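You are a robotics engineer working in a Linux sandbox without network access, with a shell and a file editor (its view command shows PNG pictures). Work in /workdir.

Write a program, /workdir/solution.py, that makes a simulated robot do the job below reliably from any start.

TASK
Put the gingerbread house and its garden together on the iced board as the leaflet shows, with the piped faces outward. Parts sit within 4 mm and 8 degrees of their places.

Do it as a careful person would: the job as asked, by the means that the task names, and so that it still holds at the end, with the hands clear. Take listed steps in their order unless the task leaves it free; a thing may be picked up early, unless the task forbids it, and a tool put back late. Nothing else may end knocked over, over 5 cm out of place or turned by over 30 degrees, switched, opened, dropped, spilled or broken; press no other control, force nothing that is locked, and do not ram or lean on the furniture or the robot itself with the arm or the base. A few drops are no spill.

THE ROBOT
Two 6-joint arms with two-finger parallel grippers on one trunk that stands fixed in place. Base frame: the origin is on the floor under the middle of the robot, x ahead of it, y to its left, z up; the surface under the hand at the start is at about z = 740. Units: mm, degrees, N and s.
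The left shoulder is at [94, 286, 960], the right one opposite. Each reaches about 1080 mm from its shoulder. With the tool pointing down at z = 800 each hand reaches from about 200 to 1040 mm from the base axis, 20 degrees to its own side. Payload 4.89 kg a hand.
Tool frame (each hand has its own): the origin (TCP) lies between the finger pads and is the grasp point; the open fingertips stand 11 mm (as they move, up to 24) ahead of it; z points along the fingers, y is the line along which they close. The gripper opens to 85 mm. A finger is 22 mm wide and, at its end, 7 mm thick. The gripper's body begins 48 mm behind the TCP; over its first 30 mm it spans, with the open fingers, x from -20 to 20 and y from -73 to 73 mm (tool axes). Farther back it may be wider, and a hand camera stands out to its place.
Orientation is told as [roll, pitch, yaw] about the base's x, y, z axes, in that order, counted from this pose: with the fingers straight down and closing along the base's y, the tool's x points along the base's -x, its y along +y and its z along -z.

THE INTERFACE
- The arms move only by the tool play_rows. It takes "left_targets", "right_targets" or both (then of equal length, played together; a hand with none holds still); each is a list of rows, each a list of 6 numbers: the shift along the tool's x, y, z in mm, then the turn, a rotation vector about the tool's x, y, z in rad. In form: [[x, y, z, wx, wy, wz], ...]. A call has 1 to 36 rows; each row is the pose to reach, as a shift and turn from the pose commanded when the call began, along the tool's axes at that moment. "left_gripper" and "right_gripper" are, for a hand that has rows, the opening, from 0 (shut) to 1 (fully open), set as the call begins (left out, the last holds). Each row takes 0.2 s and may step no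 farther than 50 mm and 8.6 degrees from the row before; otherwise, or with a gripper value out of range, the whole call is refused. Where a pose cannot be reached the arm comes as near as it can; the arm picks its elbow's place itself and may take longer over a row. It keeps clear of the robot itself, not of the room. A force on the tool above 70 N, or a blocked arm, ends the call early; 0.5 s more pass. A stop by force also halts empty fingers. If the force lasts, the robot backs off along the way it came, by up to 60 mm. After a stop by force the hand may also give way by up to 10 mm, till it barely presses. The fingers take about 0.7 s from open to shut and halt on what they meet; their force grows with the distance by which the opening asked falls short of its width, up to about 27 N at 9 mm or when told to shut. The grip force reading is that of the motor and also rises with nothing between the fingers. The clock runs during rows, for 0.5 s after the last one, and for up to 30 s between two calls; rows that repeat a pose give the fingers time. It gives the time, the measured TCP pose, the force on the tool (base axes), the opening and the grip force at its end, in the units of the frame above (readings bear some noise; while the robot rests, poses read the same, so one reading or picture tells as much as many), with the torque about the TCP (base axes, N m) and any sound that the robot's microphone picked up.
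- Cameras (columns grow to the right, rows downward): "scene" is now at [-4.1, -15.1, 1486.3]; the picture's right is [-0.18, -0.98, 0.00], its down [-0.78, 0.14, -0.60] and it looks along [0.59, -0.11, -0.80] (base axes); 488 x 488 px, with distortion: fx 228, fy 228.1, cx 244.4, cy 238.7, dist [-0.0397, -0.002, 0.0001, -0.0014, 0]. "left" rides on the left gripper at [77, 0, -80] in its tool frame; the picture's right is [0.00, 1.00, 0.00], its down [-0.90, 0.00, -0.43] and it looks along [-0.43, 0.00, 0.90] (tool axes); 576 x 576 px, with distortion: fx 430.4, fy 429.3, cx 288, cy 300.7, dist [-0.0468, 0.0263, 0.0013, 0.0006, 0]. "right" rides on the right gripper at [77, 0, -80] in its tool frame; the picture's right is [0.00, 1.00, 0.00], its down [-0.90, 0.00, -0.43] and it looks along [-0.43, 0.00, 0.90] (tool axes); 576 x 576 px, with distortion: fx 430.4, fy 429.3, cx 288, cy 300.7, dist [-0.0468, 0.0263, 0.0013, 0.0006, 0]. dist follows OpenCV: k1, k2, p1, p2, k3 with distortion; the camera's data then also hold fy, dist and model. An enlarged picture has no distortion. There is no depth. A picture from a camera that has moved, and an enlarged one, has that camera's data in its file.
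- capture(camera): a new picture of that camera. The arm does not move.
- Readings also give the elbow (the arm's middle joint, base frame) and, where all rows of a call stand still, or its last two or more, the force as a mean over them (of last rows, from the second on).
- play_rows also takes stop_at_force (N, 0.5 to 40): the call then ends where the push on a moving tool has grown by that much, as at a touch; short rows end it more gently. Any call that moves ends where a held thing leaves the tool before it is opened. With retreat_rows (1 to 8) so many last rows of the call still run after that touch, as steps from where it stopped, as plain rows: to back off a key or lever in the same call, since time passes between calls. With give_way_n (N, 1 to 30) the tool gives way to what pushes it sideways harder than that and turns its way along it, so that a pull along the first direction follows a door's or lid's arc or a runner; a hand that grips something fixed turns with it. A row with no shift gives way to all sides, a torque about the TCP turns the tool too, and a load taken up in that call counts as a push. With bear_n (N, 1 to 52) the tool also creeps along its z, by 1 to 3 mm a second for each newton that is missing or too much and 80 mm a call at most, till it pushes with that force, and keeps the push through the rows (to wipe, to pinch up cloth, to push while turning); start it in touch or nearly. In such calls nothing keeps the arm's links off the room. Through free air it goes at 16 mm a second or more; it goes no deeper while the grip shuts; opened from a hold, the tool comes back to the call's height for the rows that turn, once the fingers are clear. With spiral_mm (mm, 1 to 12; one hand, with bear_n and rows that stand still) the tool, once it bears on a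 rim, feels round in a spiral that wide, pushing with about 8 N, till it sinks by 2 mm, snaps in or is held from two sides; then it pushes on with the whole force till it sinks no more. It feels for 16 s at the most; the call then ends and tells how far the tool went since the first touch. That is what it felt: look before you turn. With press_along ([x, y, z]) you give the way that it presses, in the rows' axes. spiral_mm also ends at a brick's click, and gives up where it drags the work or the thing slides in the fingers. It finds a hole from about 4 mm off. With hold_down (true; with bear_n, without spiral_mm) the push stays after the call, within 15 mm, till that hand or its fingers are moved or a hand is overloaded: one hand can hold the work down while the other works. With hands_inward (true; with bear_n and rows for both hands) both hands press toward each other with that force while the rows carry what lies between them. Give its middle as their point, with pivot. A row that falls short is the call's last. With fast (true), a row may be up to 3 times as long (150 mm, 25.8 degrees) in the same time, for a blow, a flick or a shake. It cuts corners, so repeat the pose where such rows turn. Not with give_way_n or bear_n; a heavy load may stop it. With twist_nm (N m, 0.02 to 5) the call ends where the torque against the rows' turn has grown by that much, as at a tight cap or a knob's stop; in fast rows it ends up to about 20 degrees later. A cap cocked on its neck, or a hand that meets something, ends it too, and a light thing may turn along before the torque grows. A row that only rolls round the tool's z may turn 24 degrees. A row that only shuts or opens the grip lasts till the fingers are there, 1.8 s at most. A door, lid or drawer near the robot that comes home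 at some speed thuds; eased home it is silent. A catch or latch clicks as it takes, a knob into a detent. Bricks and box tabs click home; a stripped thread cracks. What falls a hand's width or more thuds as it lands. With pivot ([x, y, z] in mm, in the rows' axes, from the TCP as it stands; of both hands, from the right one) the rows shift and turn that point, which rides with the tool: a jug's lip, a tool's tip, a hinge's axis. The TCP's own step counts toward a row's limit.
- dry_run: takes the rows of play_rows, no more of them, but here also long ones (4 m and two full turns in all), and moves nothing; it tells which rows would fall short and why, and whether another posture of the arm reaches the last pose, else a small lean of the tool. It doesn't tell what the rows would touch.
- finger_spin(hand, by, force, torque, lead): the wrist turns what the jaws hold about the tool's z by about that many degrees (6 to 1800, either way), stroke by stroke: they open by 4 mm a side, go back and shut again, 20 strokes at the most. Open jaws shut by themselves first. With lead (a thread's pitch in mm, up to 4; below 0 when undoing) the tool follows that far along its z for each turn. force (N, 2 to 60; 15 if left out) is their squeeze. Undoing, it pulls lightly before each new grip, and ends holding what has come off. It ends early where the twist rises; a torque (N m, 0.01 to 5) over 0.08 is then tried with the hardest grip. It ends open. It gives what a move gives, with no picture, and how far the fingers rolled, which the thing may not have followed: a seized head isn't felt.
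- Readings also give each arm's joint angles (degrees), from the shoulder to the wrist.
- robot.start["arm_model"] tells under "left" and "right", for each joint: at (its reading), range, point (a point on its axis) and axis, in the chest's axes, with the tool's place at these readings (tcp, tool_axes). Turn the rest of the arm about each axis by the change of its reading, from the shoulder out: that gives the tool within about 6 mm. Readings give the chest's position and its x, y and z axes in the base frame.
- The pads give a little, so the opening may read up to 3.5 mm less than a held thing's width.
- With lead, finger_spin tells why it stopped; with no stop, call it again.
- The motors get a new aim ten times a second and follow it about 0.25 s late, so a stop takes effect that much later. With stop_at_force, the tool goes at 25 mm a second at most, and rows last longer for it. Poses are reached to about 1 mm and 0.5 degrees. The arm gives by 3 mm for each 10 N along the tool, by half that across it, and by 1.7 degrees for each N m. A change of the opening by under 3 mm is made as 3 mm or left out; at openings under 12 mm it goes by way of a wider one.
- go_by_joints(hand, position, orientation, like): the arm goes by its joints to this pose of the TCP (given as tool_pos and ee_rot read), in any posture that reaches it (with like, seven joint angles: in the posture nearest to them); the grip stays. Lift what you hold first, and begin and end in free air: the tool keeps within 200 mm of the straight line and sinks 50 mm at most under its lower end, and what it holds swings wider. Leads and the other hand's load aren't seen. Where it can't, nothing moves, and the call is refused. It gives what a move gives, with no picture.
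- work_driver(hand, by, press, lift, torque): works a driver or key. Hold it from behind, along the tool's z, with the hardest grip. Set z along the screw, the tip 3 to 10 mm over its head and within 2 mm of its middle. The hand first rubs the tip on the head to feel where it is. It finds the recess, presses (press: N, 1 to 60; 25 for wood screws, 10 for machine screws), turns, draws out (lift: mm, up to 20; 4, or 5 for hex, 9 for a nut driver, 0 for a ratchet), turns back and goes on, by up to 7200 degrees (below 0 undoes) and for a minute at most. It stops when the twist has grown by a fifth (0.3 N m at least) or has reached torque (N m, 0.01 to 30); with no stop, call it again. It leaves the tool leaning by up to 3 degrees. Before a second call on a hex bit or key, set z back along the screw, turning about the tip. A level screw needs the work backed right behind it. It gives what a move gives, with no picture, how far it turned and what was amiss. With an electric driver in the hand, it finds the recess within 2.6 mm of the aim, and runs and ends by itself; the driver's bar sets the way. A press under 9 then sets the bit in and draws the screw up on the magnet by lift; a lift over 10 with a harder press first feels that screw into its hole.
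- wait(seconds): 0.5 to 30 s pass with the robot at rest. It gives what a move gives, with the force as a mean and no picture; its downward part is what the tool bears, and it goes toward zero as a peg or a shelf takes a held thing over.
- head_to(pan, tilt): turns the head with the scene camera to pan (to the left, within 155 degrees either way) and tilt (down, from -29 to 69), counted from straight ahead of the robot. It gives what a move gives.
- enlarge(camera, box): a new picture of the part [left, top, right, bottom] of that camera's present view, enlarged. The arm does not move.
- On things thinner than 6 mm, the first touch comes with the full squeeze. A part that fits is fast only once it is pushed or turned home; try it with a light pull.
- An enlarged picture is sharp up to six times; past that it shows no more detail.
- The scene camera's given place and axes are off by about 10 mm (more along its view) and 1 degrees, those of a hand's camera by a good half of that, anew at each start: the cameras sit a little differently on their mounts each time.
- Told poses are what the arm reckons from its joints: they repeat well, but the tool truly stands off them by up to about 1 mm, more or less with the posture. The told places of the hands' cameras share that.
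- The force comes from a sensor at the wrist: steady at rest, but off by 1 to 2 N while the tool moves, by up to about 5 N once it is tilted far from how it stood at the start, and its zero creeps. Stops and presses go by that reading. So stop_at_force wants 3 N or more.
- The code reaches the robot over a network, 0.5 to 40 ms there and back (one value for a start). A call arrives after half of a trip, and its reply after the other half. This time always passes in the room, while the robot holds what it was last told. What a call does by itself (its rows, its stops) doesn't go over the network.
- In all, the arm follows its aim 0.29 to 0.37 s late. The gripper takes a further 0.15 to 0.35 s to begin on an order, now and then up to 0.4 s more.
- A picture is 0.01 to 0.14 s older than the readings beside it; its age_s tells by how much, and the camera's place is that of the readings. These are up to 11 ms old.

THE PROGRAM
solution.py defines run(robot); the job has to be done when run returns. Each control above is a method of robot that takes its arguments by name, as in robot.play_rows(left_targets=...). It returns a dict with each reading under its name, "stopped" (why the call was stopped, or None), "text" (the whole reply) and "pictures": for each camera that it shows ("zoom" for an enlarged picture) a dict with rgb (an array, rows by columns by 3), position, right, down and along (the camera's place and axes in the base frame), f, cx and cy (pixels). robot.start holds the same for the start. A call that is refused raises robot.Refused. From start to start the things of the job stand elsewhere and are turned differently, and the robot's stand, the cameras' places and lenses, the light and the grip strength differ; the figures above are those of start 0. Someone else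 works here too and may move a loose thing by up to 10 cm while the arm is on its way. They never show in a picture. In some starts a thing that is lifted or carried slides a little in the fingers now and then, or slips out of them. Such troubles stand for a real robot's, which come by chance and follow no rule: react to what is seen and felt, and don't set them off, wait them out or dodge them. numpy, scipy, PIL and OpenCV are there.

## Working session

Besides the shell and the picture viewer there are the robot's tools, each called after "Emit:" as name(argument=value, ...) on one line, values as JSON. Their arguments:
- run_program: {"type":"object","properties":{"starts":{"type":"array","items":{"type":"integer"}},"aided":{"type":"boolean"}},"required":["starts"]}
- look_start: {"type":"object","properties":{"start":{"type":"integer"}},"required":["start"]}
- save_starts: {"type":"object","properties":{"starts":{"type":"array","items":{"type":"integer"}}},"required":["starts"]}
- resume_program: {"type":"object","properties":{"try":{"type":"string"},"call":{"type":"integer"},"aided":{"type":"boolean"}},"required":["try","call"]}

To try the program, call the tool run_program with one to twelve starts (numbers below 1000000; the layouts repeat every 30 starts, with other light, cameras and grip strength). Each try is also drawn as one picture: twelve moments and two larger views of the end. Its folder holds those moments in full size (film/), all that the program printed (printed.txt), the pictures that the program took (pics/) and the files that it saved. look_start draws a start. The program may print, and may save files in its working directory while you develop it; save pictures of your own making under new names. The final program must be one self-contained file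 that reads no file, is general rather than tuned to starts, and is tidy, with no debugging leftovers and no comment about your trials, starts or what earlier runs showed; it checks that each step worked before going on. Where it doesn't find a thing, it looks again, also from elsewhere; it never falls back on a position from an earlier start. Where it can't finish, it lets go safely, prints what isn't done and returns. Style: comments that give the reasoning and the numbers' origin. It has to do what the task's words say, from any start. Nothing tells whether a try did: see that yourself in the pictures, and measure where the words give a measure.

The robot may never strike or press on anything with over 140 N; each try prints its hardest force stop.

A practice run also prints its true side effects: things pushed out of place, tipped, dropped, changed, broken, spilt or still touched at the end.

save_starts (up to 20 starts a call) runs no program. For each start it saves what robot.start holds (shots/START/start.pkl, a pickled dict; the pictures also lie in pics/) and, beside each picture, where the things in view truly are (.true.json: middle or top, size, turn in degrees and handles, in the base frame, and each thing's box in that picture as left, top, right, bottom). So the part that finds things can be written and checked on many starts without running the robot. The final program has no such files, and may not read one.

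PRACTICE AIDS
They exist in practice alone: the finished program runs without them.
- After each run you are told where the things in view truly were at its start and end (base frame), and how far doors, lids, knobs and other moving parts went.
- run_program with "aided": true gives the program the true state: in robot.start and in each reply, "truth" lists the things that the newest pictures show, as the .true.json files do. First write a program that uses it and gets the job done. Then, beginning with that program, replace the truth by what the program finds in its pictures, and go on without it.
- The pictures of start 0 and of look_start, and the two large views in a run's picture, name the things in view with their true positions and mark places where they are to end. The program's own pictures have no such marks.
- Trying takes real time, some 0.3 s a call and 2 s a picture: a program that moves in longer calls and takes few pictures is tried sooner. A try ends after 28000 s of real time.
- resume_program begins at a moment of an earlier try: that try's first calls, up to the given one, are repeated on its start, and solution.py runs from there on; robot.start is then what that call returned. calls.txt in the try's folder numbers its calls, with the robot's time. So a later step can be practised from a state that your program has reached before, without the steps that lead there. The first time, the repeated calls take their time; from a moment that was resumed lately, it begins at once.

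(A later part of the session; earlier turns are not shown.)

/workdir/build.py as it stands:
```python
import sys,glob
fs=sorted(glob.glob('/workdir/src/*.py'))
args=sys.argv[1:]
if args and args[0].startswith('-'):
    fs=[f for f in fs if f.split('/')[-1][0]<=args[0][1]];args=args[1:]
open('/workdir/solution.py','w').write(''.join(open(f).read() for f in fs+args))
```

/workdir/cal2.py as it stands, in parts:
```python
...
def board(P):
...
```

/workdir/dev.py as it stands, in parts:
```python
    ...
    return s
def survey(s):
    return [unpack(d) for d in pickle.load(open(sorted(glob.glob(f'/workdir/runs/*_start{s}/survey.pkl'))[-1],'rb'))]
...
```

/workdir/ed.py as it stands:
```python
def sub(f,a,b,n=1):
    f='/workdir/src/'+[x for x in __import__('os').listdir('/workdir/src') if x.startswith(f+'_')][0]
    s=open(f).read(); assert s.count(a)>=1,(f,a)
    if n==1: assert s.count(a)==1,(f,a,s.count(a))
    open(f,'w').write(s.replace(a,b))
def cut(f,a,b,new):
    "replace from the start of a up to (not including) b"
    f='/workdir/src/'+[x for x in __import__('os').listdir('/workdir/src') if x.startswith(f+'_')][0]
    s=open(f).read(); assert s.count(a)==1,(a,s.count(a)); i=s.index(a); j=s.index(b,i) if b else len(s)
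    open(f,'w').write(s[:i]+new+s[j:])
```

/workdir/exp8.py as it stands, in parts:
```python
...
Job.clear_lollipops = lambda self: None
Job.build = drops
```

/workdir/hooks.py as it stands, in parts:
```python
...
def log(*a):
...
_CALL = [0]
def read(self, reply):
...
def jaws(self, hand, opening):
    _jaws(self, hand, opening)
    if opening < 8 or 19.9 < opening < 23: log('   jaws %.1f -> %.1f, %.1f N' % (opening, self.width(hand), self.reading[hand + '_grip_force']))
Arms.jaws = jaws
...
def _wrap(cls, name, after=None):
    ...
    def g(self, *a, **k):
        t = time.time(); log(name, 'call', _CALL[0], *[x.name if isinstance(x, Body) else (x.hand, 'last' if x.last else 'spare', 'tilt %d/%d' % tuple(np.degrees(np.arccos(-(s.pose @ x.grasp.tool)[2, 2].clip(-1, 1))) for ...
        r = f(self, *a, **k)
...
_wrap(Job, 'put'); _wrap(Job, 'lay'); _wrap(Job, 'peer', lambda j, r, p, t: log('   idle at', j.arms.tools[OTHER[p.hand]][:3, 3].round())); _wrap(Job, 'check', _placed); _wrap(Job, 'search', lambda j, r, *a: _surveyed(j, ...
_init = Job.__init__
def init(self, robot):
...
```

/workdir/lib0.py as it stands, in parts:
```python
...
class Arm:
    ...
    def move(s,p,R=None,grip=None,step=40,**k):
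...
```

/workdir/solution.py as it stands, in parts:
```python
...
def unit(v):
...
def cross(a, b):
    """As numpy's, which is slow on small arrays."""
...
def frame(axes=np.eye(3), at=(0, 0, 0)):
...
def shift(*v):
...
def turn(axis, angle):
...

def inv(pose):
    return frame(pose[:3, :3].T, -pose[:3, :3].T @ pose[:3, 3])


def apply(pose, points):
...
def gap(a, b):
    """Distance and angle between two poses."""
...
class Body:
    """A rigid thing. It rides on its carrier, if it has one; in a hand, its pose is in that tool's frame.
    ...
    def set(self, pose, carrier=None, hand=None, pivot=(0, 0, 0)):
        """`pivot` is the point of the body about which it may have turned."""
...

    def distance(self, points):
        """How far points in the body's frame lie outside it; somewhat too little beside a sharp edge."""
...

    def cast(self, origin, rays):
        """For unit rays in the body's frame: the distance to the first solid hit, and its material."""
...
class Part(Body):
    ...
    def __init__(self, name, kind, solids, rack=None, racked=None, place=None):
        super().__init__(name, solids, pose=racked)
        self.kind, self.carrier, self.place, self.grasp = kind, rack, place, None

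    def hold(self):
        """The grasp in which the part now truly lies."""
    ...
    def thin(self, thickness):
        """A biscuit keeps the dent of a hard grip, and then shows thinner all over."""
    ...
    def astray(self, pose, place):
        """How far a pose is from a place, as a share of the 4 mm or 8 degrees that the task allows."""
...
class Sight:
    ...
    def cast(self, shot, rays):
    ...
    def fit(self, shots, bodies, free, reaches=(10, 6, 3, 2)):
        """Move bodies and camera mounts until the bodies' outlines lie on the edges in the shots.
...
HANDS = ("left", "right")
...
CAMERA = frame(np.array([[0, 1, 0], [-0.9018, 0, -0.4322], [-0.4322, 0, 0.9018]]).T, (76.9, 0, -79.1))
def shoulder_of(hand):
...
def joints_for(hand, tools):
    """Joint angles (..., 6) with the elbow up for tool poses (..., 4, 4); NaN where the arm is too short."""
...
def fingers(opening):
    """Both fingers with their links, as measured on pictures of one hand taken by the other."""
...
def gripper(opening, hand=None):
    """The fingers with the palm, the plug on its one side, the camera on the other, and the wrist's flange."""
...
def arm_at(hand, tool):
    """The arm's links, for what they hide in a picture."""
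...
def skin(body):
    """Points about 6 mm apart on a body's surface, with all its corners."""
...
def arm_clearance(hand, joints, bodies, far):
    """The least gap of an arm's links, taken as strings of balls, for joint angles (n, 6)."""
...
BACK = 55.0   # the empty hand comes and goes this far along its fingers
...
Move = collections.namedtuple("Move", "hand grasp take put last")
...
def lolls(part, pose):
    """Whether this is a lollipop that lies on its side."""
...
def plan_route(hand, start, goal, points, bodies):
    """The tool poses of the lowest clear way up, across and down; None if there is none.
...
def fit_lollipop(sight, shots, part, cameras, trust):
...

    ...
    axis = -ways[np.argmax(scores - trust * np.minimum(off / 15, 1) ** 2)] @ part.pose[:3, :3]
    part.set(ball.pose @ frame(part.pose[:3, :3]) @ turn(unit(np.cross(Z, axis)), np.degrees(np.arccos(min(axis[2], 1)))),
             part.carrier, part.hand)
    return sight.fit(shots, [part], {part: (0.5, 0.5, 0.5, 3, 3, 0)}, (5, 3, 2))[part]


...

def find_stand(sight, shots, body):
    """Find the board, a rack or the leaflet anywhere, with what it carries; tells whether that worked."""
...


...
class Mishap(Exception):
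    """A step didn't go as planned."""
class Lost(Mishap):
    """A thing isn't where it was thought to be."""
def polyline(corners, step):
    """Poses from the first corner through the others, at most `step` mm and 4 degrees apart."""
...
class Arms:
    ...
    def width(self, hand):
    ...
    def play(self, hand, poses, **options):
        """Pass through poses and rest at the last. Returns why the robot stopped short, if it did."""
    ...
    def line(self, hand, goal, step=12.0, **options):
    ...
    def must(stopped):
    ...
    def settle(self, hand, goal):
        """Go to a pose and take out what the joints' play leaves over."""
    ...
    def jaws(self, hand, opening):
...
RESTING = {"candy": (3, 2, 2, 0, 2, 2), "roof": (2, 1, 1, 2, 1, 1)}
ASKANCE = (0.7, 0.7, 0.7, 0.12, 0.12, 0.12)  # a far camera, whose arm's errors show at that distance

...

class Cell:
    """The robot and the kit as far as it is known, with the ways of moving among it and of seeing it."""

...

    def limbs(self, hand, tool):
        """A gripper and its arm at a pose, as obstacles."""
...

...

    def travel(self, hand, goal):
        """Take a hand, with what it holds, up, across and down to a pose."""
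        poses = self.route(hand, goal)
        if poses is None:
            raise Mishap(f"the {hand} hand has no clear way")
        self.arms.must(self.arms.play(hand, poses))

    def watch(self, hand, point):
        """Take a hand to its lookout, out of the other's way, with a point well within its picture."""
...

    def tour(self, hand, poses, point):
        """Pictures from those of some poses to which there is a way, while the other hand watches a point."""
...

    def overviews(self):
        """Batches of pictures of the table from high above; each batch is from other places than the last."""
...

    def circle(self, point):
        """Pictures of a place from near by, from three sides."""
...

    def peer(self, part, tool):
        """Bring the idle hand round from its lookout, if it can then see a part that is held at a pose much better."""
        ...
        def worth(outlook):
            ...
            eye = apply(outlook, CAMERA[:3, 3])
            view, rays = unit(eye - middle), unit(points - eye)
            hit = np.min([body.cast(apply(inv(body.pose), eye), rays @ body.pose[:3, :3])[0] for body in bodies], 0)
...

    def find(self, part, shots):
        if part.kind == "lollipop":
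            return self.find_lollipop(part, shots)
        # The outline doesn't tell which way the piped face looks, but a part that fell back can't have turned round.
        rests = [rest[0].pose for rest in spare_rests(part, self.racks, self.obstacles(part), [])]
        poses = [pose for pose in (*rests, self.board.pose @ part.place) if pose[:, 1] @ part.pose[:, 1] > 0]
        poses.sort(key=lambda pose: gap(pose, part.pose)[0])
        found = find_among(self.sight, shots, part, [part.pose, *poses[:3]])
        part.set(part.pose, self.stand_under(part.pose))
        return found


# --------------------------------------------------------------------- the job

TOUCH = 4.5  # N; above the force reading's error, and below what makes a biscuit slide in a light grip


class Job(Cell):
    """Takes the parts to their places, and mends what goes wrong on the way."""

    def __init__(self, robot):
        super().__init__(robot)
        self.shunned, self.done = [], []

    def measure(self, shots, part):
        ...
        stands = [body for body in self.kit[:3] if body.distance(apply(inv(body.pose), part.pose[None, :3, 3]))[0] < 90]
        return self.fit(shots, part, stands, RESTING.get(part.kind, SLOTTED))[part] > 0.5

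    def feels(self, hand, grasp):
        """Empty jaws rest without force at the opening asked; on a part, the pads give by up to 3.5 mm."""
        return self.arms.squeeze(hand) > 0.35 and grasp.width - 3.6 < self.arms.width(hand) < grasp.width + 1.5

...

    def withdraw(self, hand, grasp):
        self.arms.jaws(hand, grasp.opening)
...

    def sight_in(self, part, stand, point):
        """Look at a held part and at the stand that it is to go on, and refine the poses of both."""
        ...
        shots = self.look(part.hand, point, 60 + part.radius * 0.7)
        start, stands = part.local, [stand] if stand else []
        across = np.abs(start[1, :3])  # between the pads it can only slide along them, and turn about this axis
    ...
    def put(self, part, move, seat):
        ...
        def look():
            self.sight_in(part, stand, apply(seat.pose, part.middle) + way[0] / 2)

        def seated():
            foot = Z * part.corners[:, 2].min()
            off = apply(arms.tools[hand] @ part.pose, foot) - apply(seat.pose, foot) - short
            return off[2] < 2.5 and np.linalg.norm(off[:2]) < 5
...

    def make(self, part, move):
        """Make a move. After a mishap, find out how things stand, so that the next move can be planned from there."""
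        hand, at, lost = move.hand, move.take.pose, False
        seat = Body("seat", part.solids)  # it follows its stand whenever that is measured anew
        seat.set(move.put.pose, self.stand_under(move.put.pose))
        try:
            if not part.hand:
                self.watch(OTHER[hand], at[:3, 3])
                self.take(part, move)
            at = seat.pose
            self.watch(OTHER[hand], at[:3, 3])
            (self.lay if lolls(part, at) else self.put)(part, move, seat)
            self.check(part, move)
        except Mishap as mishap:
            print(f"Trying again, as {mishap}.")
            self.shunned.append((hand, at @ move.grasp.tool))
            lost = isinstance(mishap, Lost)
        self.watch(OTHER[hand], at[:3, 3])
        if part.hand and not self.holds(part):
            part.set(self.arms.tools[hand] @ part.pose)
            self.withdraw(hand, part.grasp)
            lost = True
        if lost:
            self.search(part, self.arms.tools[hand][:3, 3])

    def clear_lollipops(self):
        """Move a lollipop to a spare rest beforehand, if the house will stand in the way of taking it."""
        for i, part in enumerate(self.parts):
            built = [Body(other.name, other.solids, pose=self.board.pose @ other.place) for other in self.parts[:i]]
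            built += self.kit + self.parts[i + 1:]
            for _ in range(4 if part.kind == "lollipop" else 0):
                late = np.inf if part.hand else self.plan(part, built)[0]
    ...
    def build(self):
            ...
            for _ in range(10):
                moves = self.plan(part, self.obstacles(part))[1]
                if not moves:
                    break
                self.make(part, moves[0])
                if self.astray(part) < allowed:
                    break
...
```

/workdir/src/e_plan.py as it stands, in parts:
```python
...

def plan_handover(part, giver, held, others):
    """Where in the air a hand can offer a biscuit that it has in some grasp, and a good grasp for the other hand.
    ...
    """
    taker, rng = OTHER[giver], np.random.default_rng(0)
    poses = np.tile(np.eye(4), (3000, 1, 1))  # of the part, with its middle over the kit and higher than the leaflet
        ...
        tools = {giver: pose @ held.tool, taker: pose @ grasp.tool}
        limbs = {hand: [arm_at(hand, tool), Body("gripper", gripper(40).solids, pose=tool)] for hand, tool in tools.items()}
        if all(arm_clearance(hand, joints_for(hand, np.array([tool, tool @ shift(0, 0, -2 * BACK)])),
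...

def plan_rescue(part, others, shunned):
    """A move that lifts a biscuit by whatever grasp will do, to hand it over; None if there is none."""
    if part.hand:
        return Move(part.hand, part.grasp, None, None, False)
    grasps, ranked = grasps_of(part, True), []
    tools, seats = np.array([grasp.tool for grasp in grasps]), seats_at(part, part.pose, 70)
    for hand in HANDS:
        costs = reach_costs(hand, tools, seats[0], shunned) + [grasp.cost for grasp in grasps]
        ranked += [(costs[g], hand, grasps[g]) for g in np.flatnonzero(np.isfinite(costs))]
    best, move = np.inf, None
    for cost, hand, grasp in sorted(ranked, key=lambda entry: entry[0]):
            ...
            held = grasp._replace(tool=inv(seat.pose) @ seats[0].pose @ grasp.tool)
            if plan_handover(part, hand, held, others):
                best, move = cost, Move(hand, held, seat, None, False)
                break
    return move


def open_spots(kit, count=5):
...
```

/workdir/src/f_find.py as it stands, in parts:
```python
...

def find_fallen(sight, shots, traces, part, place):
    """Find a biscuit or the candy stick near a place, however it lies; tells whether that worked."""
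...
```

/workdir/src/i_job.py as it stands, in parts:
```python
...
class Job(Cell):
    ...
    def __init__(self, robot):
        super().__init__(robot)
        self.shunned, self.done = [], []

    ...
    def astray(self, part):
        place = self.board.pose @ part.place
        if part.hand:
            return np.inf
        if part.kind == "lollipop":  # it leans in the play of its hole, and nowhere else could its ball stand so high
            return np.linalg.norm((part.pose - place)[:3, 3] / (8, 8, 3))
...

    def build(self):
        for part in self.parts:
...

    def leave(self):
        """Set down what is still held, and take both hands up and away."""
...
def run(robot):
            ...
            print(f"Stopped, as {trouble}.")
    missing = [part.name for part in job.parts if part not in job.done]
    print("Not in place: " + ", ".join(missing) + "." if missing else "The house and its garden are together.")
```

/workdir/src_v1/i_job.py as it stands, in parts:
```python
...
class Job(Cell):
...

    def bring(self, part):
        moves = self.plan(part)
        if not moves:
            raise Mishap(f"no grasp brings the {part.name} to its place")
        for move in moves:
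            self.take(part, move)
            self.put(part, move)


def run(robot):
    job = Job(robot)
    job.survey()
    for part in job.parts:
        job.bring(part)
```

```bash
cd /workdir && cp -r src src_v7 && cat > e1.py <<'EOF'
from ed import *
sub('a','''    def distance(self, points):''','''    def double(self, pose):
        """The same shape at another pose."""
        return Body(self.name, self.solids, pose=pose)

    def distance(self, points):''')
sub('b','''        self.kind, self.carrier, self.place, self.grasp = kind, rack, place, None
''','''        self.kind, self.carrier, self.place, self.grasp, self.fallen = kind, rack, place, None, False
''')
cut('e','def plan_handover(','    taker, rng =','''def handovers(part, giver, held, others):
    """Tool poses at which a hand can offer a biscuit that it has in some grasp, each with a good grasp for the other."""
''')
cut('e','        limbs = {hand: [arm_at(hand, tool), Body(','def plan_rescue','''        limbs = {hand: [arm_at(hand, tool), gripper(40).double(tool)] for hand, tool in tools.items()}
        if all(arm_clearance(hand, joints_for(hand, np.array([tool, tool @ shift(0, 0, -2 * BACK)])),
                             others + limbs[OTHER[hand]], 45) >= 45 for hand, tool in tools.items()):
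            yield tools[giver], grasp


''')
sub('e','if plan_handover(part, hand, held, others):','if any(handovers(part, hand, held, others)):')
cut('f','def find_fallen(','def find_stand','''def fallen_pose(sight, shots, traces, part, place):
    """The pose of a biscuit or the candy stick near a place, however it lies; None if it isn't there."""
    poses, tried = covering_poses(traces, part, place), [(1.2, None)]  # a perfect match scores 2
    poses.append(part.upended(poses[0]))  # that covers nearly the same
    for pose in poses:
        part.set(pose, pivot=part.middle)
        share = sight.fit(shots, [part], {part: (4, 4, 4, 6, 6, 6)}, (8, 5, 3, 2))[part]
        signs = np.array([trace.at(apply(part.pose, inner_points(part, 3)), trace.signs) for trace in traces])
        tried.append((share + signs.sum() / max(np.abs(signs).sum(), signs.shape[1]), part.pose))
    part.set(None)
    return max(tried, key=lambda entry: entry[0])[1]


def piped_in_front(traces, part, pose):
    """Whether the piping is on the front of a biscuit at a pose. It covers at least 3% of its face."""
    points, votes = inner_points(part, 1.5, 4), 0
    for trace in traces:
        facing = unit(apply(pose, part.middle) - trace.eye[:3, 3]) @ pose[:3, 1]
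        face = apply(pose, points - Y * 3.5 * np.sign(facing))
        votes += facing ** 3 * trace.at(face, (trace.piping - 0.02) * (trace.signs > 0)).sum()
    return votes > 0


''')
sub('h','''ASKANCE =''','''FALLEN = (2,) * 6
ASKANCE =''')
sub('h','''class Cell:''','''def share_in_view(eye, points, bodies):
    rays = unit(points - eye)
    hit = np.min([body.cast(apply(inv(body.pose), eye), rays @ body.pose[:3, :3])[0] for body in bodies], 0)
    return np.mean(hit > np.linalg.norm(points - eye, axis=1) - 1)


class Cell:''')
cut('h','    def limbs(self','    def travel(','''    def whereabouts(self, part):
        return self.arms.tools[part.hand] @ part.pose if part.hand else part.pose

    def limbs(self, hand, tool):
        """A gripper and its arm at a pose, as obstacles."""
        return [gripper(round(self.arms.width(hand))).double(tool), arm_at(hand, tool)]

    def route(self, hand, goal):
        points = skin(gripper(round(self.arms.width(hand))))[::2]
        bodies = self.obstacles() + self.limbs(OTHER[hand], self.arms.tools[OTHER[hand]])
        for part in self.parts:
            if part.hand == hand:
                points = np.r_[points, apply(part.pose, skin(part))]
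            elif part.hand:
                bodies.append(part.double(self.whereabouts(part)))
        return plan_route(hand, self.arms.tools[hand], goal, points, bodies)

    def reach(self, hand, goal):
        """Take a hand, with what it holds, up, across and down to a pose; tells whether there was a clear way."""
        poses = self.route(hand, goal)
        if poses is not None:
            self.arms.must(self.arms.play(hand, poses))
        return poses is not None

''')
cut('h','    def travel(','    def watch(','''    def travel(self, hand, goal):
        if not self.reach(hand, goal):
            raise Mishap(f"the {hand} hand has no clear way")

''')
cut('h','    def tour(','    def overviews','''    def tour(self, hand, poses, point, most=None):
        """Pictures from those of some poses to which there is a way, while the other hand watches a point."""
        self.watch(OTHER[hand], point)
        return list(itertools.islice((self.arms.shoot(hand) for pose in poses if self.reach(hand, pose)), most))

''')
cut('h','    def circle(','    def peer(','''    def free_hand(self, point):
        hands = [hand for hand in HANDS if not self.load(hand)]
        return min(hands, key=lambda hand: np.linalg.norm(point - shoulder_of(hand)))

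    def circle(self, point):
        """Pictures of a place from near by, from three sides."""
        hand = self.free_hand(point)
        return self.tour(hand, self.views(hand, point, 280, 3), point)

    def face(self, part, pose):
        """A picture of either face of a biscuit at a pose, as whole and as square on as can be had."""
        points, middle = apply(pose, inner_points(part, 8)), apply(pose, part.middle)
        hand, bodies = self.free_hand(middle), self.obstacles()

        def worth(outlook):
            eye = apply(outlook, CAMERA[:3, 3])
            return share_in_view(eye, points, bodies) * (unit(eye - middle) @ pose[:3, 1]) ** 2

        return self.tour(hand, sorted(self.outlooks(hand, middle, 280, bodies, 40), key=worth, reverse=True), middle, 1)

''')
cut('h','            view, rays = unit(eye - middle), unit(points - eye)','    def survey','''            view = unit(eye - middle)
            facing = 0.3 + abs(view @ pose[:3, 1]) if part.biscuit else 1
            return share_in_view(eye, points, bodies) * np.linalg.norm(cross(view, own)) * facing

        least = 2 * worth(self.arms.tools[idle])
        for outlook in sorted(self.outlooks(idle, middle, 400, bodies, 70), key=worth, reverse=True) if least < 0.8 else ():
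            if worth(outlook) <= least or self.reach(idle, outlook):
                return

''')
cut('h','    def find(self',None,'''    def find(self, part, shots):
        """Find a part anywhere among the kit, going nearer to where some shots show it; tells whether that worked."""
        def traces(pictures):
            return [Traces(self.sight, shot, part.materials[0]) for shot in pictures]

        if part.kind == "lollipop":
            return self.find_lollipop(part, shots)
        before = part.pose
        part.set(None)
        seen = traces(shots)
        point = likely_place(seen, part, self.surroundings())
        near = self.circle(point)
        seen += traces(near)
        pose = fallen_pose(self.sight, shots + near, seen, part, point)
        if pose is None:
            return False
        if part.biscuit:
            # The outline doesn't tell which way the piped face looks, unless the biscuit stands much as before.
            kept = [same for same in (pose, pose @ turn(Z, 180)) if before is not None and gap(same, before)[1] < 25]
            pose = kept[0] if kept else pose @ turn(Z, 0 if piped_in_front(seen + traces(self.face(part, pose)), part, pose) else 180)
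        part.set(pose, self.stand_under(pose))
        part.fallen = True
        return True
''')
sub('i','''        return self.fit(shots, part, stands, RESTING.get(part.kind, SLOTTED))[part] > 0.5''','''        return self.fit(shots, part, stands, FALLEN if part.fallen else RESTING.get(part.kind, SLOTTED))[part] > 0.5''')
sub('i','< self.arms.width(hand) < grasp.width + 1.5','< self.arms.width(hand) < grasp.opening - 4.5')
cut('i','    def withdraw(','    def sight_in(','''    def withdraw(self, hand, grasp, distance=BACK):
        self.arms.jaws(hand, grasp.opening)
        self.arms.must(self.arms.line(hand, self.arms.tools[hand] @ shift(0, 0, -distance), 6))

    def seize(self, part, hand, grasp, tool):
        """Move in on a part along the fingers, and grip it with the tool at a pose."""
        arms, start = self.arms, self.arms.tools[hand]
        arms.must(arms.line(hand, tool @ shift(0, 0, -40)))
        if arms.line(hand, tool, 5, stop_at_force=TOUCH):
            if gap(arms.tools[hand], tool)[0] > 2.5:
                arms.line(hand, start, 6)
                raise Lost(f"the fingers met something on their way to the {part.name}")
            tool = arms.tools[hand] @ shift(0, 0, -1.5)  # it was only the ground under the part
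        arms.settle(hand, tool)
        if not self.grip(part, hand, grasp):
            self.withdraw(hand, grasp, gap(start, tool)[0])
            raise Lost(f"the fingers didn't get the {part.name}")
        held = inv(arms.tools[hand]) @ self.whereabouts(part)
        pivot = np.zeros(3) if part.kind == "lollipop" else apply(inv(held), (0, 0, 12)) * (1, 0, 1)
        if grasp.width == 7:  # the pads turn a biscuit's faces into line with them
            part.thin(arms.width(hand))
            held = held @ shift(pivot) @ turn_between(Y, held[1, :3] * np.sign(held[1, 1])) @ shift(-pivot)
        part.set(shift(0, -apply(held, pivot)[1], 0) @ held, hand=hand, pivot=pivot)  # and the jaws centre it
        part.grasp, part.fallen = grasp, False

    def take(self, part, move):
        """Go to a part, look at it once more, grip it and lift it free."""
        hand, grasp, arms = move.hand, move.grasp, self.arms
        part.set(move.take.pose, part.carrier, pivot=part.middle * part.fallen)
        arms.jaws(hand, grasp.opening)
        self.travel(hand, part.pose @ grasp.tool @ shift(0, 0, -BACK))
        if not self.measure(self.look(hand, apply(part.pose, part.middle)), part):
            raise Lost(f"the {part.name} isn't where it was")
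        if part.astray(part.pose, move.take.pose) > 2:
            raise Mishap(f"the {part.name} lies differently")
        # On a lollipop, only the ball's place matters to the fingers.
        pose = frame(move.take.pose[:3, :3], part.pose[:3, 3]) if part.kind == "lollipop" else part.pose
        self.seize(part, hand, grasp, pose @ grasp.tool)
        tool = arms.tools[hand]
        arms.must(arms.play(hand, polyline([tool, *(shift(v) @ tool for v in move.take.way)], 8)))
        if part.kind == "lollipop" and not lolls(part, move.put.pose):  # its stick is harder to see over the board
            self.sight_in(part, hand)

    def hand_over(self, part):
        """Pass a biscuit to the other hand, which takes it in a grasp that will serve to set it in."""
        giver, taker, held = part.hand, OTHER[part.hand], part.grasp
        self.watch(taker, self.whereabouts(part)[:3, 3])
        self.sight_in(part, giver)
        for offer, grasp in itertools.islice(handovers(part, giver, part.hold(), self.obstacles()), 12):
            self.arms.jaws(taker, grasp.opening)
            if self.reach(giver, offer) and self.reach(taker, offer @ part.pose @ grasp.tool @ shift(0, 0, -2 * BACK)):
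                break
        else:
            raise Mishap(f"the hands can't meet at the {part.name}")
        for back in (BACK, 0):  # it may have swung on the way; the nearer look is the surer one
            self.sight_in(part, taker)
            tool = self.whereabouts(part) @ grasp.tool
            if gripper(held.opening).distance(apply(inv(self.arms.tools[giver]) @ tool, skin(gripper(grasp.opening)))).min() < 1:
                self.withdraw(taker, grasp, BACK - back)
                raise Mishap(f"the {part.name} has slid in the fingers")
            if back:
                self.arms.must(self.arms.line(taker, tool @ shift(0, 0, -back)))
        self.seize(part, taker, grasp, tool)
        self.withdraw(giver, held, 2 * BACK)

''')
cut('i','    def sight_in(','        start, stands = part.local','''    def sight_in(self, part, hand, stand=None, point=None):
        """Look at a held part, mainly from one hand, and at the stand that it is to go on; refine the poses of both."""
        if part.kind != "lollipop" and not self.feels(part.hand, part.grasp):
            raise Lost(f"the {part.name} has slipped out")
        shots = self.look(hand, point if stand else apply(self.whereabouts(part), part.middle), 60 + part.radius * 0.7)
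''')
sub('i','self.sight_in(part, stand, apply(seat.pose','self.sight_in(part, hand, stand, apply(seat.pose')
sub('i','apply(arms.tools[hand] @ part.pose, foot)','apply(self.whereabouts(part), foot)')
cut('i','    def make(','    def clear_lollipops','''    def make(self, part, move):
        """Make a move. After a mishap, find out how things stand, so that the next move can be planned from there."""
        hand, at, lost = move.hand, self.whereabouts(part) if part.hand else move.take.pose, False
        seat = part.double(None)
        if move.put:  # it follows its stand whenever that is measured anew
            seat.set(move.put.pose, self.stand_under(move.put.pose))
        try:
            if not part.hand:
                self.watch(OTHER[hand], at[:3, 3])
                self.take(part, move)
            if move.put:
                at = seat.pose
                self.watch(OTHER[hand], at[:3, 3])
                (self.lay if lolls(part, at) else self.put)(part, move, seat)
                self.check(part, move)
            else:
                self.hand_over(part)
        except Mishap as mishap:
            print(f"Trying again, as {mishap}.")
            self.shunned.append((hand, at @ move.grasp.tool))
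            lost = isinstance(mishap, Lost)
        hand = part.hand or hand
        self.watch(OTHER[hand], at[:3, 3])
        if part.hand and not self.holds(part):
            part.set(self.whereabouts(part))
            self.withdraw(hand, part.grasp)
            lost = True
        if lost:
            self.search(part, self.arms.tools[hand][:3, 3])

''')
sub('i','Body(other.name, other.solids, pose=self.board.pose @ other.place)','other.double(self.board.pose @ other.place)')
sub('i','''                moves = self.plan(part, self.obstacles(part))[1]
                if not moves:
                    break
                self.make(part, moves[0])
''','''                others = self.obstacles(part)
                moves = self.plan(part, others)[1] or plan_rescue(part, others, self.shunned)
                if not moves:
                    break
                self.make(part, moves[0])
''')
sub('i','part.set(self.arms.tools[hand] @ part.pose)','part.set(self.whereabouts(part))')
cut('e','def plan_rescue','    grasps, ranked = grasps_of','''def plan_rescue(part, others, shunned):
    """A move that lifts a biscuit by whatever grasp will do, and hands it over; in a list, which may be empty."""
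    if not part.biscuit:
        return []
    if part.hand:
        return [Move(part.hand, part.grasp, None, None, False)]
''')
sub('e','best, move = np.inf, None','best, moves = np.inf, []')
sub('e','best, move = cost, Move(hand, held, seat, None, False)','best, moves = cost, [Move(hand, held, seat, None, False)]')
sub('e','''                break
    return move
''','''                break
    return moves
''')
sub('a','''def inv(pose):''','''def turn_between(a, b):
    """The least turn that takes one unit vector to another."""
    return turn(unit(np.cross(a, b)), np.degrees(np.arccos(np.clip(a @ b, -1, 1))))


def inv(pose):''')
sub('f','''    part.set(ball.pose @ frame(part.pose[:3, :3]) @ turn(unit(np.cross(Z, axis)), np.degrees(np.arccos(min(axis[2], 1)))),
             part.carrier, part.hand)''','''    part.set(ball.pose @ frame(part.pose[:3, :3]) @ turn_between(Z, axis), part.carrier, part.hand)''')
EOF
python3 e1.py && python3 build.py && python3 -m pyflakes solution.py 2>&1 | head; cat dev.py | head -60
```

```text
python3.13: No module named pyflakes
import glob,pickle,os,sys,json,time
for _f in sorted(glob.glob('/workdir/src/*.py')): exec(compile(open(_f).read(),_f,'exec'))
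from mont import mont
np.set_printoptions(suppress=True,precision=2,linewidth=170)
def draw(sight,shot,bodies=None,scale=2,reach=2,gam=.8,box=None):
    box=np.array(box if box is not None else [0,0,*shot.size])
    im=cv2.resize((255*(shot.rgb.clip(0,255)/255)**gam).astype('u1')[box[1]:box[3],box[0]:box[2]],None,fx=scale,fy=scale,interpolation=cv2.INTER_CUBIC)
    for b in sight.bodies if bodies is None else bodies:
        if b.pose is None or not len(b.edges): continue
        o=sight.outline(shot,b);p=o[0];t,f=sight.match(shot,b,o,reach);px=shot.pixels(apply(sight.seen_from(shot,b),p))
        for a,ok in zip(px,f):
            c=tuple(int(v) for v in ((a-box[:2]+.5)*scale-.5)*16);cv2.circle(im,c,12,(0,255,255) if ok else (255,0,255),-1,cv2.LINE_AA,4)
    return im
def unpack(d):
    s=Shot.__new__(Shot);s.camera=d['camera'];s.told=d['told'];s.f=d['f'];s.centre=d['centre'];s.rgb=d['rgb'].astype('f4');s.size=np.array(s.rgb.shape[1::-1]);s.tools=d['tools']
    w=d['w'] if isinstance(d['w'],dict) else dict(left=85,right=85);s.limbs=[b for h in HANDS for b in (gripper(min(round(w[h]),85),h),arm_at(h,s.tools[h]))]
    return s
def survey(s):
    return [unpack(d) for d in pickle.load(open(sorted(glob.glob(f'/workdir/runs/*_start{s}/survey.pkl'))[-1],'rb'))]
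def truth(s):
    T={}
    for c in('scene','left','right'):
        for t in json.load(open(f'/workdir/shots/{s%30}/pics/000_{c}.true.json'))['things']: T[t['name'],tuple(t['centre'])]=t
    return list(T.values())
def world(s):
    T=truth(s);P=lambda t:shift(*t['centre'][:2],740)@turn(Z,t['yaw'])
    K=board,A,B,leaf=[make_board(),make_house_rack(),make_garden_rack(),make_leaflet()];PARTS=make_parts(A,B)
    board.set(P([t for t in T if t['name'][:4]=='iced'][0]))
    l=[t for t in T if t['name']=='leaflet'];leaf.set(P(l[0] if l else dict(centre=[980,-53],yaw=-141)))
    A.set(P([t for t in T if t['name']=='door gable'][0])@shift(0,-30,0))
    a,b=[[t for t in T if t['name'].startswith(k)][0] for k in('tall','short')]
    B.set(P(dict(centre=(np.array(a['centre'])+b['centre'])/2,yaw=a['yaw'])))
    for p in PARTS[-2:]:
        t=[t for t in T if t['name']==p.name]
        if t: t=t[0];p.truth=t;p.set(shift(t['centre'])@turn(Z,t['yaw']-90)@turn(Y,t['tilt'])@shift(0,0,30-11.5))
    return K,PARTS
SV=[2,10,22,26,6,19,28,24,27,9]

def rundir(r): return sorted(glob.glob('/workdir/runs/*'+str(r)))[-1]
def getshot(r,n): return unpack(pickle.load(open(rundir(r)+'/s%03d.pkl'%n,'rb')))
def getfit(r,n,when='after'):
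    f=pickle.load(open(rundir(r)+'/f%03d.pkl'%n,'rb'))
    K=[make_board(),make_house_rack(),make_garden_rack(),make_leaflet()];S=Sight(K+make_parts(*K[1:3]));B={b.name:b for b in S.bodies}
    S.mounts=dict(f[when]['mounts']);S.doubts={}
    for k,(l,c,h) in f[when]['bodies'].items(): B[k].local,B[k].carrier,B[k].hand=l,B.get(c),h
    return S,B,[getshot(r,i) for i in f['shots']],f
def deg(p): return to_step(p)*[1,1,1,57.3,57.3,57.3]
```

```bash
cd /workdir && cat > e1.py <<'EOF'
from ed import *
sub('i','''                self.withdraw(taker, grasp, BACK - back)
''','')
cut('i','    def build(self):','    def leave','''    def bring(self, part):
        """Bring a part to its place, in as many moves as that takes."""
        allowed = 0.8  # a part that is only just within the limits is set in anew, but only once
        for _ in range(12):
            others = self.obstacles(part)
            moves = self.plan(part, others)[1] or plan_rescue(part, others, self.shunned)
            if not moves:
                break
            self.make(part, moves[0])
            if self.astray(part) < allowed:
                break
            allowed = 1 if self.astray(part) < 2 else allowed
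        if self.astray(part) > 2:  # if it is only a little off, the next parts can still follow
            raise Mishap(f"the {part.name} can't be brought to its place")

    def build(self):
        for part in self.parts:
            self.bring(part)

''')
sub('i','''        self.shunned, self.done = [], []''','''        self.shunned = []''')
sub('i','''        place = self.board.pose @ part.place
        if part.hand:
            return np.inf
''','''        if part.hand or part.pose is None or self.board.pose is None:
            return np.inf
        place = self.board.pose @ part.place
''')
sub('i','if part not in job.done]','if job.astray(part) >= 1]')
EOF
python3 e1.py
python3 - <<'EOF'
s=open('/workdir/hooks.py').read()
s=s.replace("""'last' if x.last else 'spare', 'tilt %d/%d' % tuple(np.degrees(np.arccos(-(s.pose @ x.grasp.tool)[2, 2].clip(-1, 1))) for s in (x.take, x.put)))""",
"""'last' if x.last else 'spare' if x.put else 'RESCUE w%.0f slant %.0f' % (x.grasp.width, np.degrees(np.arccos(min(1, abs(x.grasp.tool[1, 1]))))), 'tilt %d/%d' % tuple(np.degrees(np.arccos(-(s.pose @ x.grasp.tool)[2, 2].clip(-1, 1))) if s else -1 for s in (x.take, x.put)))""")
s=s.replace("if opening < 8 or 19.9 < opening < 23:","if self.squeeze(hand) > .5 or opening < 8 or 19.9 < opening < 23:")
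s=s.replace("_init = Job.__init__","""_wrap(Job, 'hand_over', lambda j, r, p: log('   handed', p.hand, j.arms.width(p.hand), j.arms.squeeze(p.hand)))
def _found(j, r, p, shots):
    if r and p.kind != 'lollipop':
        c = apply(p.pose, p.middle); T = sorted(_TRUTH[0] or [], key=lambda t: np.linalg.norm(c - t['centre']))[:1]
        log('   found', c.round(1), 'y', p.pose[:3, 1], 'z', p.pose[:3, 2], *[(t['name'], (c - t['centre']).round(1), t.get('tilt'), t.get('yaw')) for t in T])
    else: log('   found', r)
_wrap(Job, 'find', _found); _wrap(Job, 'face')
_init = Job.__init__""")
open('/workdir/hooks.py','w').write(s)
EOF
cat > exp9.py <<'EOF'


# ---- forced slips
_SLIP = {}; _ASK = {}
_j2 = Arms.jaws
def jaws2(self, hand, opening):
    _ASK[hand] = opening; _j2(self, hand, opening)
Arms.jaws = jaws2
_p2 = Arms.play
def play2(self, hand, poses, **o):
    part = _JOB[0] and _JOB[0].load(hand)
    if part and part in _SLIP and len(poses) > 11 and not o and gap(poses[0], poses[-1])[0] > 120:
        k = min(_SLIP.pop(part), len(poses) - 4)
        _p2(self, hand, poses[:k]); _p2(self, hand, poses[k:k + 3], **{hand + '_gripper': (part.grasp.width + 7) / 85})
        _j2(self, hand, _ASK[hand]); log('DROP', part.name, 'row', k, 'call', _CALL[0], self.tools[hand][:3, 3])
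        return 'forced slip'
    return _p2(self, hand, poses, **o)
Arms.play = play2
EOF
cat > exp10.py <<'EOF'
_fs = final_seats
def final_seats(part, place):
    return seats_at(part, place) if part.kind in ('gable', 'roof', 'candy') else _fs(part, place)
def drops(self):
    seed = int(abs(self.board.pose[0, 3]) * 1000); rng = np.random.default_rng(seed); P = self.parts
    picks = [P[rng.choice([7, 8, 9, 9])], P[rng.choice([0, 1, 0, 1, 2, 3])], P[rng.choice([4, 5, 6, 6])]]
    for part in picks:
        if part.kind in ('gable', 'roof', 'candy'):
            true = part.place; home = inv(self.board.pose) @ part.pose
            _s = self.search
            def search(p, point): p.place = home; _s(p, point)
            self.search = search
        _SLIP[part] = int(rng.integers(3, 12))
        try:
            self.bring(part); log('RESULT', part.name, 'ok'); print(part.name, 'ok')
        except Mishap as m:
            log('RESULT', part.name, 'FAILED', m); print(part.name, 'FAILED')
            if part.hand: return
        self.__dict__.pop('search', None)
Job.clear_lollipops = lambda self: None
Job.build = drops
EOF
sed -i 's/^Job.build = drops/Job.build = drops/' exp10.py
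python3 - <<'EOF'
s=open('/workdir/exp10.py').read()
s=s.replace("print(part.name, 'ok')","0").replace("; print(part.name, 'FAILED')","")
s+="""_pr = print
def print(*a): pass
"""
open('/workdir/exp10.py','w').write(s)
EOF
python3 build.py hooks.py exp9.py exp10.py && python3 -c "import solution"
export OMP_NUM_THREADS=1 OPENBLAS_NUM_THREADS=1; cat planf.py
```

```text
from dev import *
def desc(p,m):
    t=m.put.pose@m.grasp.tool;t0=m.take.pose@m.grasp.tool
    return '%s%d/%d'%(m.hand[0].upper(),np.degrees(np.arccos(-t0[2,2].clip(-1,1))),np.degrees(np.arccos(-t[2,2].clip(-1,1))))+('T' if p.kind=='lollipop' and m.put.pose[2,3]<765 else '')+('s%.1f'%m.put.cost if m.put.cost else '')
first,last=map(int,sys.argv[1:3])
for s in map(int,sys.argv[3:]):
    K,P=world(s);out=[];t0=time.time();spots=open_spots(K)
    for i,p in enumerate(P):
        if p.pose is None: out.append('-');continue
        if first<=i<=last:
            others=[b for b in K+P if b is not p and b.pose is not None];args=p,final_seats(p,K[0].pose@p.place),spare_rests(p,K[1:3],others,spots),others
            c,mv=plan_moves(*args);out.append('+'.join(desc(p,m) for m in mv)+'(%.0f)'%c)
        p.set(K[0].pose@p.place)
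    print(s,K[0].pose[:2,3].round(),round(bearing(K[0].pose[:3,0])),'  '.join(out),'%.0fs'%(time.time()-t0),flush=True)
```

Emit:
run_program(starts=[0,1,2,3,4,5,6,7,8,9,10,11], aided=true)

```text
start 0: the program crashed; ended at 0 s after 0 calls; force stops 0; side effects: none; picture: runs/043_start0/film.png
truly, at the start (base frame, mm): iced cake board middle [709.0, -69.0, 755.0], turned 101.0 degrees; gingerbread wall middle [814.0, -331.0, 785.0], turned 114.0 degrees; door gable middle [704.0, -379.0, 812.0], turned 114.0 degrees; gingerbread roof middle [659.0, 254.0, 797.0], turned 91.0 degrees; gingerbread wall middle [759.0, -355.0, 785.0], turned 114.0 degrees; window gable middle [649.0, -403.0, 812.0], turned 114.0 degrees; gingerbread roof middle [599.0, 253.0, 797.0], turned 91.0 degrees; tall tree biscuit middle [721.0, 185.0, 794.0], turned 91.0 degrees; short tree biscuit middle [718.0, 325.0, 780.0], turned 91.0 degrees; red lollipop middle [533.0, 270.0, 748.0], turned 9.0 degrees; yellow lollipop middle [899.0, 149.0, 748.0], turned -58.0 degrees; candy stick middle [834.0, 257.0, 765.0], turned 91.0 degrees; leaflet middle [392.0, -126.0, 873.0], turned 94.0 degrees; biscuit rack middle [732.0, -367.0, 751.0], turned 114.0 degrees; biscuit rack middle [719.0, 255.0, 752.0], turned 91.0 degrees
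truly, at the end (base frame, mm): iced cake board middle [709.0, -69.0, 755.0], turned 101.0 degrees; gingerbread wall middle [814.0, -331.0, 785.0], turned 114.0 degrees; door gable middle [704.0, -379.0, 812.0], turned 114.0 degrees; gingerbread roof middle [659.0, 254.0, 797.0], turned 91.0 degrees; gingerbread wall middle [759.0, -355.0, 785.0], turned 114.0 degrees; window gable middle [649.0, -403.0, 812.0], turned 114.0 degrees; gingerbread roof middle [599.0, 253.0, 797.0], turned 91.0 degrees; tall tree biscuit middle [721.0, 185.0, 794.0], turned 91.0 degrees; short tree biscuit middle [718.0, 325.0, 780.0], turned 91.0 degrees; red lollipop middle [533.0, 270.0, 748.0], turned 9.0 degrees; yellow lollipop middle [899.0, 149.0, 748.0], turned -58.0 degrees; candy stick middle [834.0, 257.0, 765.0], turned 91.0 degrees; leaflet middle [392.0, -126.0, 873.0], turned 94.0 degrees; biscuit rack middle [732.0, -367.0, 751.0], turned 114.0 degrees; biscuit rack middle [719.0, 255.0, 752.0], turned 91.0 degrees
Traceback (most recent call last):
  File "solution.py", line 2142, in run
    try: _run(_Count(robot))
         ~~~~^^^^^^^^^^^^^^^
  File "solution.py", line 2061, in run
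    step()
    ~~~~^^
  File "solution.py", line 2112, in g
    t = time.time(); log(name, 'call', _CALL[0], *[x.name if isinstance(x, Body) else (x.hand, 'last' if x.last else 'spare' if x.put else 'RESCUE w%.0f slant %.0f' % (x.grasp.width, np.degrees(np.arccos(min(1, abs(x.grasp.tool[1, 1]))))), 'tilt %d/%d' % tuple(np.degrees(np.arccos(-(s.pose @ x.grasp.tool)[2, 2].clip(-1, 1))) if s else -1 for s in (x.take, x.put))) if isinstance(x, Move) else x if isinstance(x, str) else '' for x in a])
                     ~~~^^^^^^^^^^^^^^^^^^^^^^^^^^^^^^^^^^^^^^^^^^^^^^^^^^^^^^^^^^^^^^^^^^^^^^^^^^^^^^^^^^^^^^^^^^^^^^^^^^^^^^^^^^^^^^^^^^^^^^^^^^^^^^^^^^^^^^^^^^^^^^^^^^^^^^^^^^^^^^^^^^^^^^^^^^^^^^^^^^^^^^^^^^^^^^^^^^^^^^^^^^^^^^^^^^^^^^^^^^^^^^^^^^^^^^^^^^^^^^^^^^^^^^^^^^^^^^^^^^^^^^^^^^^^^^^^^^^^^^^^^^^^^^^^^^^^^^^^^^^^^^^^^^^^^^^^^^^^^^^^^^^^^^^^^^^^^^^^^^^^^^^^^^^^^^^^^^^^^^^^^^^^^^^^^^^^^^^^^^^^^^^^^^^^^^^^^^^^^^^^^^^^^^^^^^^^^^^
  File "solution.py", line 2073, in log
    print(*a, file=_LOG, flush=True)
    ~~~~~^^^^^^^^^^^^^^^^^^^^^^^^^^^
TypeError: print() got an unexpected keyword argument 'file'

During handling of the above exception, another exception occurred:

Traceback (most recent call last):
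  File "solution.py", line 2143, in run
    except Exception: log(traceback.format_exc()[-900:]); print(traceback.format_exc()[-190:])
                      ~~~^^^^^^^^^^^^^^^^^^^^^^^^^^^^^^^
  File "solution.py", line 2073, in log
    print(*a, file=_LOG, flush=True)
    ~~~~~^^^^^^^^^^^^^^^^^^^^^^^^^^^
TypeError: print() got an unexpected keyword argument 'file'

start 1: the program crashed; ended at 0 s after 0 calls; force stops 0; side effects: none; picture: runs/043_start1/film.png
truly, at the start (base frame, mm): iced cake board middle [815.0, -231.0, 755.0], turned 78.0 degrees; gingerbread wall middle [859.0, -512.0, 785.0], turned 80.0 degrees; door gable middle [741.0, -491.0, 812.0], turned 80.0 degrees; gingerbread roof middle [677.0, 94.0, 797.0], turned 89.0 degrees; gingerbread wall middle [800.0, -501.0, 785.0], turned 80.0 degrees; window gable middle [682.0, -480.0, 812.0], turned 80.0 degrees; gingerbread roof middle [617.0, 95.0, 797.0], turned 89.0 degrees; tall tree biscuit middle [736.0, 23.0, 794.0], turned 89.0 degrees; short tree biscuit middle [738.0, 163.0, 780.0], turned 89.0 degrees; gingerbread fence middle [737.0, 93.0, 768.0], turned 89.0 degrees; red lollipop middle [646.0, -10.0, 754.0], turned -129.0 degrees; yellow lollipop middle [798.0, -61.0, 748.0], turned 178.0 degrees; candy stick middle [852.0, 91.0, 765.0], turned 89.0 degrees; leaflet middle [454.0, -248.0, 873.0], turned 85.0 degrees; biscuit rack middle [770.0, -496.0, 751.0], turned 80.0 degrees; biscuit rack middle [737.0, 93.0, 752.0], turned 89.0 degrees
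truly, at the end (base frame, mm): iced cake board middle [815.0, -231.0, 755.0], turned 78.0 degrees; gingerbread wall middle [859.0, -512.0, 785.0], turned 80.0 degrees; door gable middle [741.0, -491.0, 812.0], turned 80.0 degrees; gingerbread roof middle [677.0, 94.0, 797.0], turned 89.0 degrees; gingerbread wall middle [800.0, -501.0, 785.0], turned 80.0 degrees; window gable middle [682.0, -480.0, 812.0], turned 80.0 degrees; gingerbread roof middle [617.0, 95.0, 797.0], turned 89.0 degrees; tall tree biscuit middle [736.0, 23.0, 794.0], turned 89.0 degrees; short tree biscuit middle [738.0, 163.0, 780.0], turned 89.0 degrees; gingerbread fence middle [737.0, 93.0, 768.0], turned 89.0 degrees; red lollipop middle [646.0, -10.0, 754.0], turned -129.0 degrees; yellow lollipop middle [798.0, -61.0, 748.0], turned 178.0 degrees; candy stick middle [852.0, 91.0, 765.0], turned 89.0 degrees; leaflet middle [454.0, -248.0, 873.0], turned 85.0 degrees; biscuit rack middle [770.0, -496.0, 751.0], turned 80.0 degrees; biscuit rack middle [737.0, 93.0, 752.0], turned 89.0 degrees
Traceback (most recent call last):
  File "solution.py", line 2142, in run
    try: _run(_Count(robot))
         ~~~~^^^^^^^^^^^^^^^
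  File "solution.py", line 2061, in run
    step()
    ~~~~^^
  File "solution.py", line 2112, in g
    t = time.time(); log(name, 'call', _CALL[0], *[x.name if isinstance(x, Body) else (x.hand, 'last' if x.last else 'spare' if x.put else 'RESCUE w%.0f slant %.0f' % (x.grasp.width, np.degrees(np.arccos(min(1, abs(x.grasp.tool[1, 1]))))), 'tilt %d/%d' % tuple(np.degrees(np.arccos(-(s.pose @ x.grasp.tool)[2, 2].clip(-1, 1))) if s else -1 for s in (x.take, x.put))) if isinstance(x, Move) else x if isinstance(x, str) else '' for x in a])
                     ~~~^^^^^^^^^^^^^^^^^^^^^^^^^^^^^^^^^^^^^^^^^^^^^^^^^^^^^^^^^^^^^^^^^^^^^^^^^^^^^^^^^^^^^^^^^^^^^^^^^^^^^^^^^^^^^^^^^^^^^^^^^^^^^^^^^^^^^^^^^^^^^^^^^^^^^^^^^^^^^^^^^^^^^^^^^^^^^^^^^^^^^^^^^^^^^^^^^^^^^^^^^^^^^^^^^^^^^^^^^^^^^^^^^^^^^^^^^^^^^^^^^^^^^^^^^^^^^^^^^^^^^^^^^^^^^^^^^^^^^^^^^^^^^^^^^^^^^^^^^^^^^^^^^^^^^^^^^^^^^^^^^^^^^^^^^^^^^^^^^^^^^^^^^^^^^^^^^^^^^^^^^^^^^^^^^^^^^^^^^^^^^^^^^^^^^^^^^^^^^^^^^^^^^^^^^^^^^^^
  File "solution.py", line 2073, in log
    print(*a, file=_LOG, flush=True)
    ~~~~~^^^^^^^^^^^^^^^^^^^^^^^^^^^
TypeError: print() got an unexpected keyword argument 'file'

During handling of the above exception, another exception occurred:

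Traceback (most recent call last):
  File "solution.py", line 2143, in run
    except Exception: log(traceback.format_exc()[-900:]); print(traceback.format_exc()[-190:])
                      ~~~^^^^^^^^^^^^^^^^^^^^^^^^^^^^^^^
  File "solution.py", line 2073, in log
    print(*a, file=_LOG, flush=True)
    ~~~~~^^^^^^^^^^^^^^^^^^^^^^^^^^^
TypeError: print() got an unexpected keyword argument 'file'

start 2: the program crashed; ended at 0 s after 0 calls; force stops 0; side effects: none; picture: runs/043_start2/film.png
truly, at the start (base frame, mm): iced cake board middle [858.0, -97.0, 755.0], turned -2.0 degrees; gingerbread wall middle [859.0, -391.0, 785.0], turned 61.0 degrees; door gable middle [754.0, -332.0, 812.0], turned 61.0 degrees; gingerbread roof middle [742.0, 169.0, 797.0], turned 79.0 degrees; gingerbread wall middle [806.0, -361.0, 785.0], turned 61.0 degrees; window gable middle [702.0, -302.0, 812.0], turned 61.0 degrees; gingerbread roof middle [683.0, 180.0, 797.0], turned 79.0 degrees; tall tree biscuit middle [788.0, 89.0, 794.0], turned 79.0 degrees; short tree biscuit middle [815.0, 226.0, 780.0], turned 79.0 degrees; gingerbread fence middle [801.0, 157.0, 768.0], turned 79.0 degrees; red lollipop middle [985.0, 156.0, 748.0], turned 68.0 degrees; yellow lollipop middle [831.0, 70.0, 758.0], turned -70.0 degrees; candy stick middle [914.0, 136.0, 765.0], turned 79.0 degrees; leaflet middle [514.0, -134.0, 873.0], turned 91.0 degrees; biscuit rack middle [780.0, -346.0, 751.0], turned 61.0 degrees; biscuit rack middle [801.0, 157.0, 752.0], turned 79.0 degrees
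truly, at the end (base frame, mm): iced cake board middle [858.0, -97.0, 755.0], turned -2.0 degrees; gingerbread wall middle [859.0, -391.0, 785.0], turned 61.0 degrees; door gable middle [754.0, -332.0, 812.0], turned 61.0 degrees; gingerbread roof middle [742.0, 169.0, 797.0], turned 79.0 degrees; gingerbread wall middle [806.0, -361.0, 785.0], turned 61.0 degrees; window gable middle [702.0, -302.0, 812.0], turned 61.0 degrees; gingerbread roof middle [683.0, 180.0, 797.0], turned 79.0 degrees; tall tree biscuit middle [788.0, 89.0, 794.0], turned 79.0 degrees; short tree biscuit middle [815.0, 226.0, 780.0], turned 79.0 degrees; gingerbread fence middle [801.0, 157.0, 768.0], turned 79.0 degrees; red lollipop middle [985.0, 156.0, 748.0], turned 68.0 degrees; yellow lollipop middle [831.0, 70.0, 758.0], turned -70.0 degrees; candy stick middle [914.0, 136.0, 765.0], turned 79.0 degrees; leaflet middle [514.0, -134.0, 873.0], turned 91.0 degrees; biscuit rack middle [780.0, -346.0, 751.0], turned 61.0 degrees; biscuit rack middle [801.0, 157.0, 752.0], turned 79.0 degrees
Traceback (most recent call last):
  File "solution.py", line 2142, in run
    try: _run(_Count(robot))
         ~~~~^^^^^^^^^^^^^^^
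  File "solution.py", line 2061, in run
    step()
    ~~~~^^
  File "solution.py", line 2112, in g
    t = time.time(); log(name, 'call', _CALL[0], *[x.name if isinstance(x, Body) else (x.hand, 'last' if x.last else 'spare' if x.put else 'RESCUE w%.0f slant %.0f' % (x.grasp.width, np.degrees(np.arccos(min(1, abs(x.grasp.tool[1, 1]))))), 'tilt %d/%d' % tuple(np.degrees(np.arccos(-(s.pose @ x.grasp.tool)[2, 2].clip(-1, 1))) if s else -1 for s in (x.take, x.put))) if isinstance(x, Move) else x if isinstance(x, str) else '' for x in a])
                     ~~~^^^^^^^^^^^^^^^^^^^^^^^^^^^^^^^^^^^^^^^^^^^^^^^^^^^^^^^^^^^^^^^^^^^^^^^^^^^^^^^^^^^^^^^^^^^^^^^^^^^^^^^^^^^^^^^^^^^^^^^^^^^^^^^^^^^^^^^^^^^^^^^^^^^^^^^^^^^^^^^^^^^^^^^^^^^^^^^^^^^^^^^^^^^^^^^^^^^^^^^^^^^^^^^^^^^^^^^^^^^^^^^^^^^^^^^^^^^^^^^^^^^^^^^^^^^^^^^^^^^^^^^^^^^^^^^^^^^^^^^^^^^^^^^^^^^^^^^^^^^^^^^^^^^^^^^^^^^^^^^^^^^^^^^^^^^^^^^^^^^^^^^^^^^^^^^^^^^^^^^^^^^^^^^^^^^^^^^^^^^^^^^^^^^^^^^^^^^^^^^^^^^^^^^^^^^^^^^
  File "solution.py", line 2073, in log
    print(*a, file=_LOG, flush=True)
    ~~~~~^^^^^^^^^^^^^^^^^^^^^^^^^^^
TypeError: print() got an unexpected keyword argument 'file'

During handling of the above exception, another exception occurred:

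Traceback (most recent call last):
  File "solution.py", line 2143, in run
    except Exception: log(traceback.format_exc()[-900:]); print(traceback.format_exc()[-190:])
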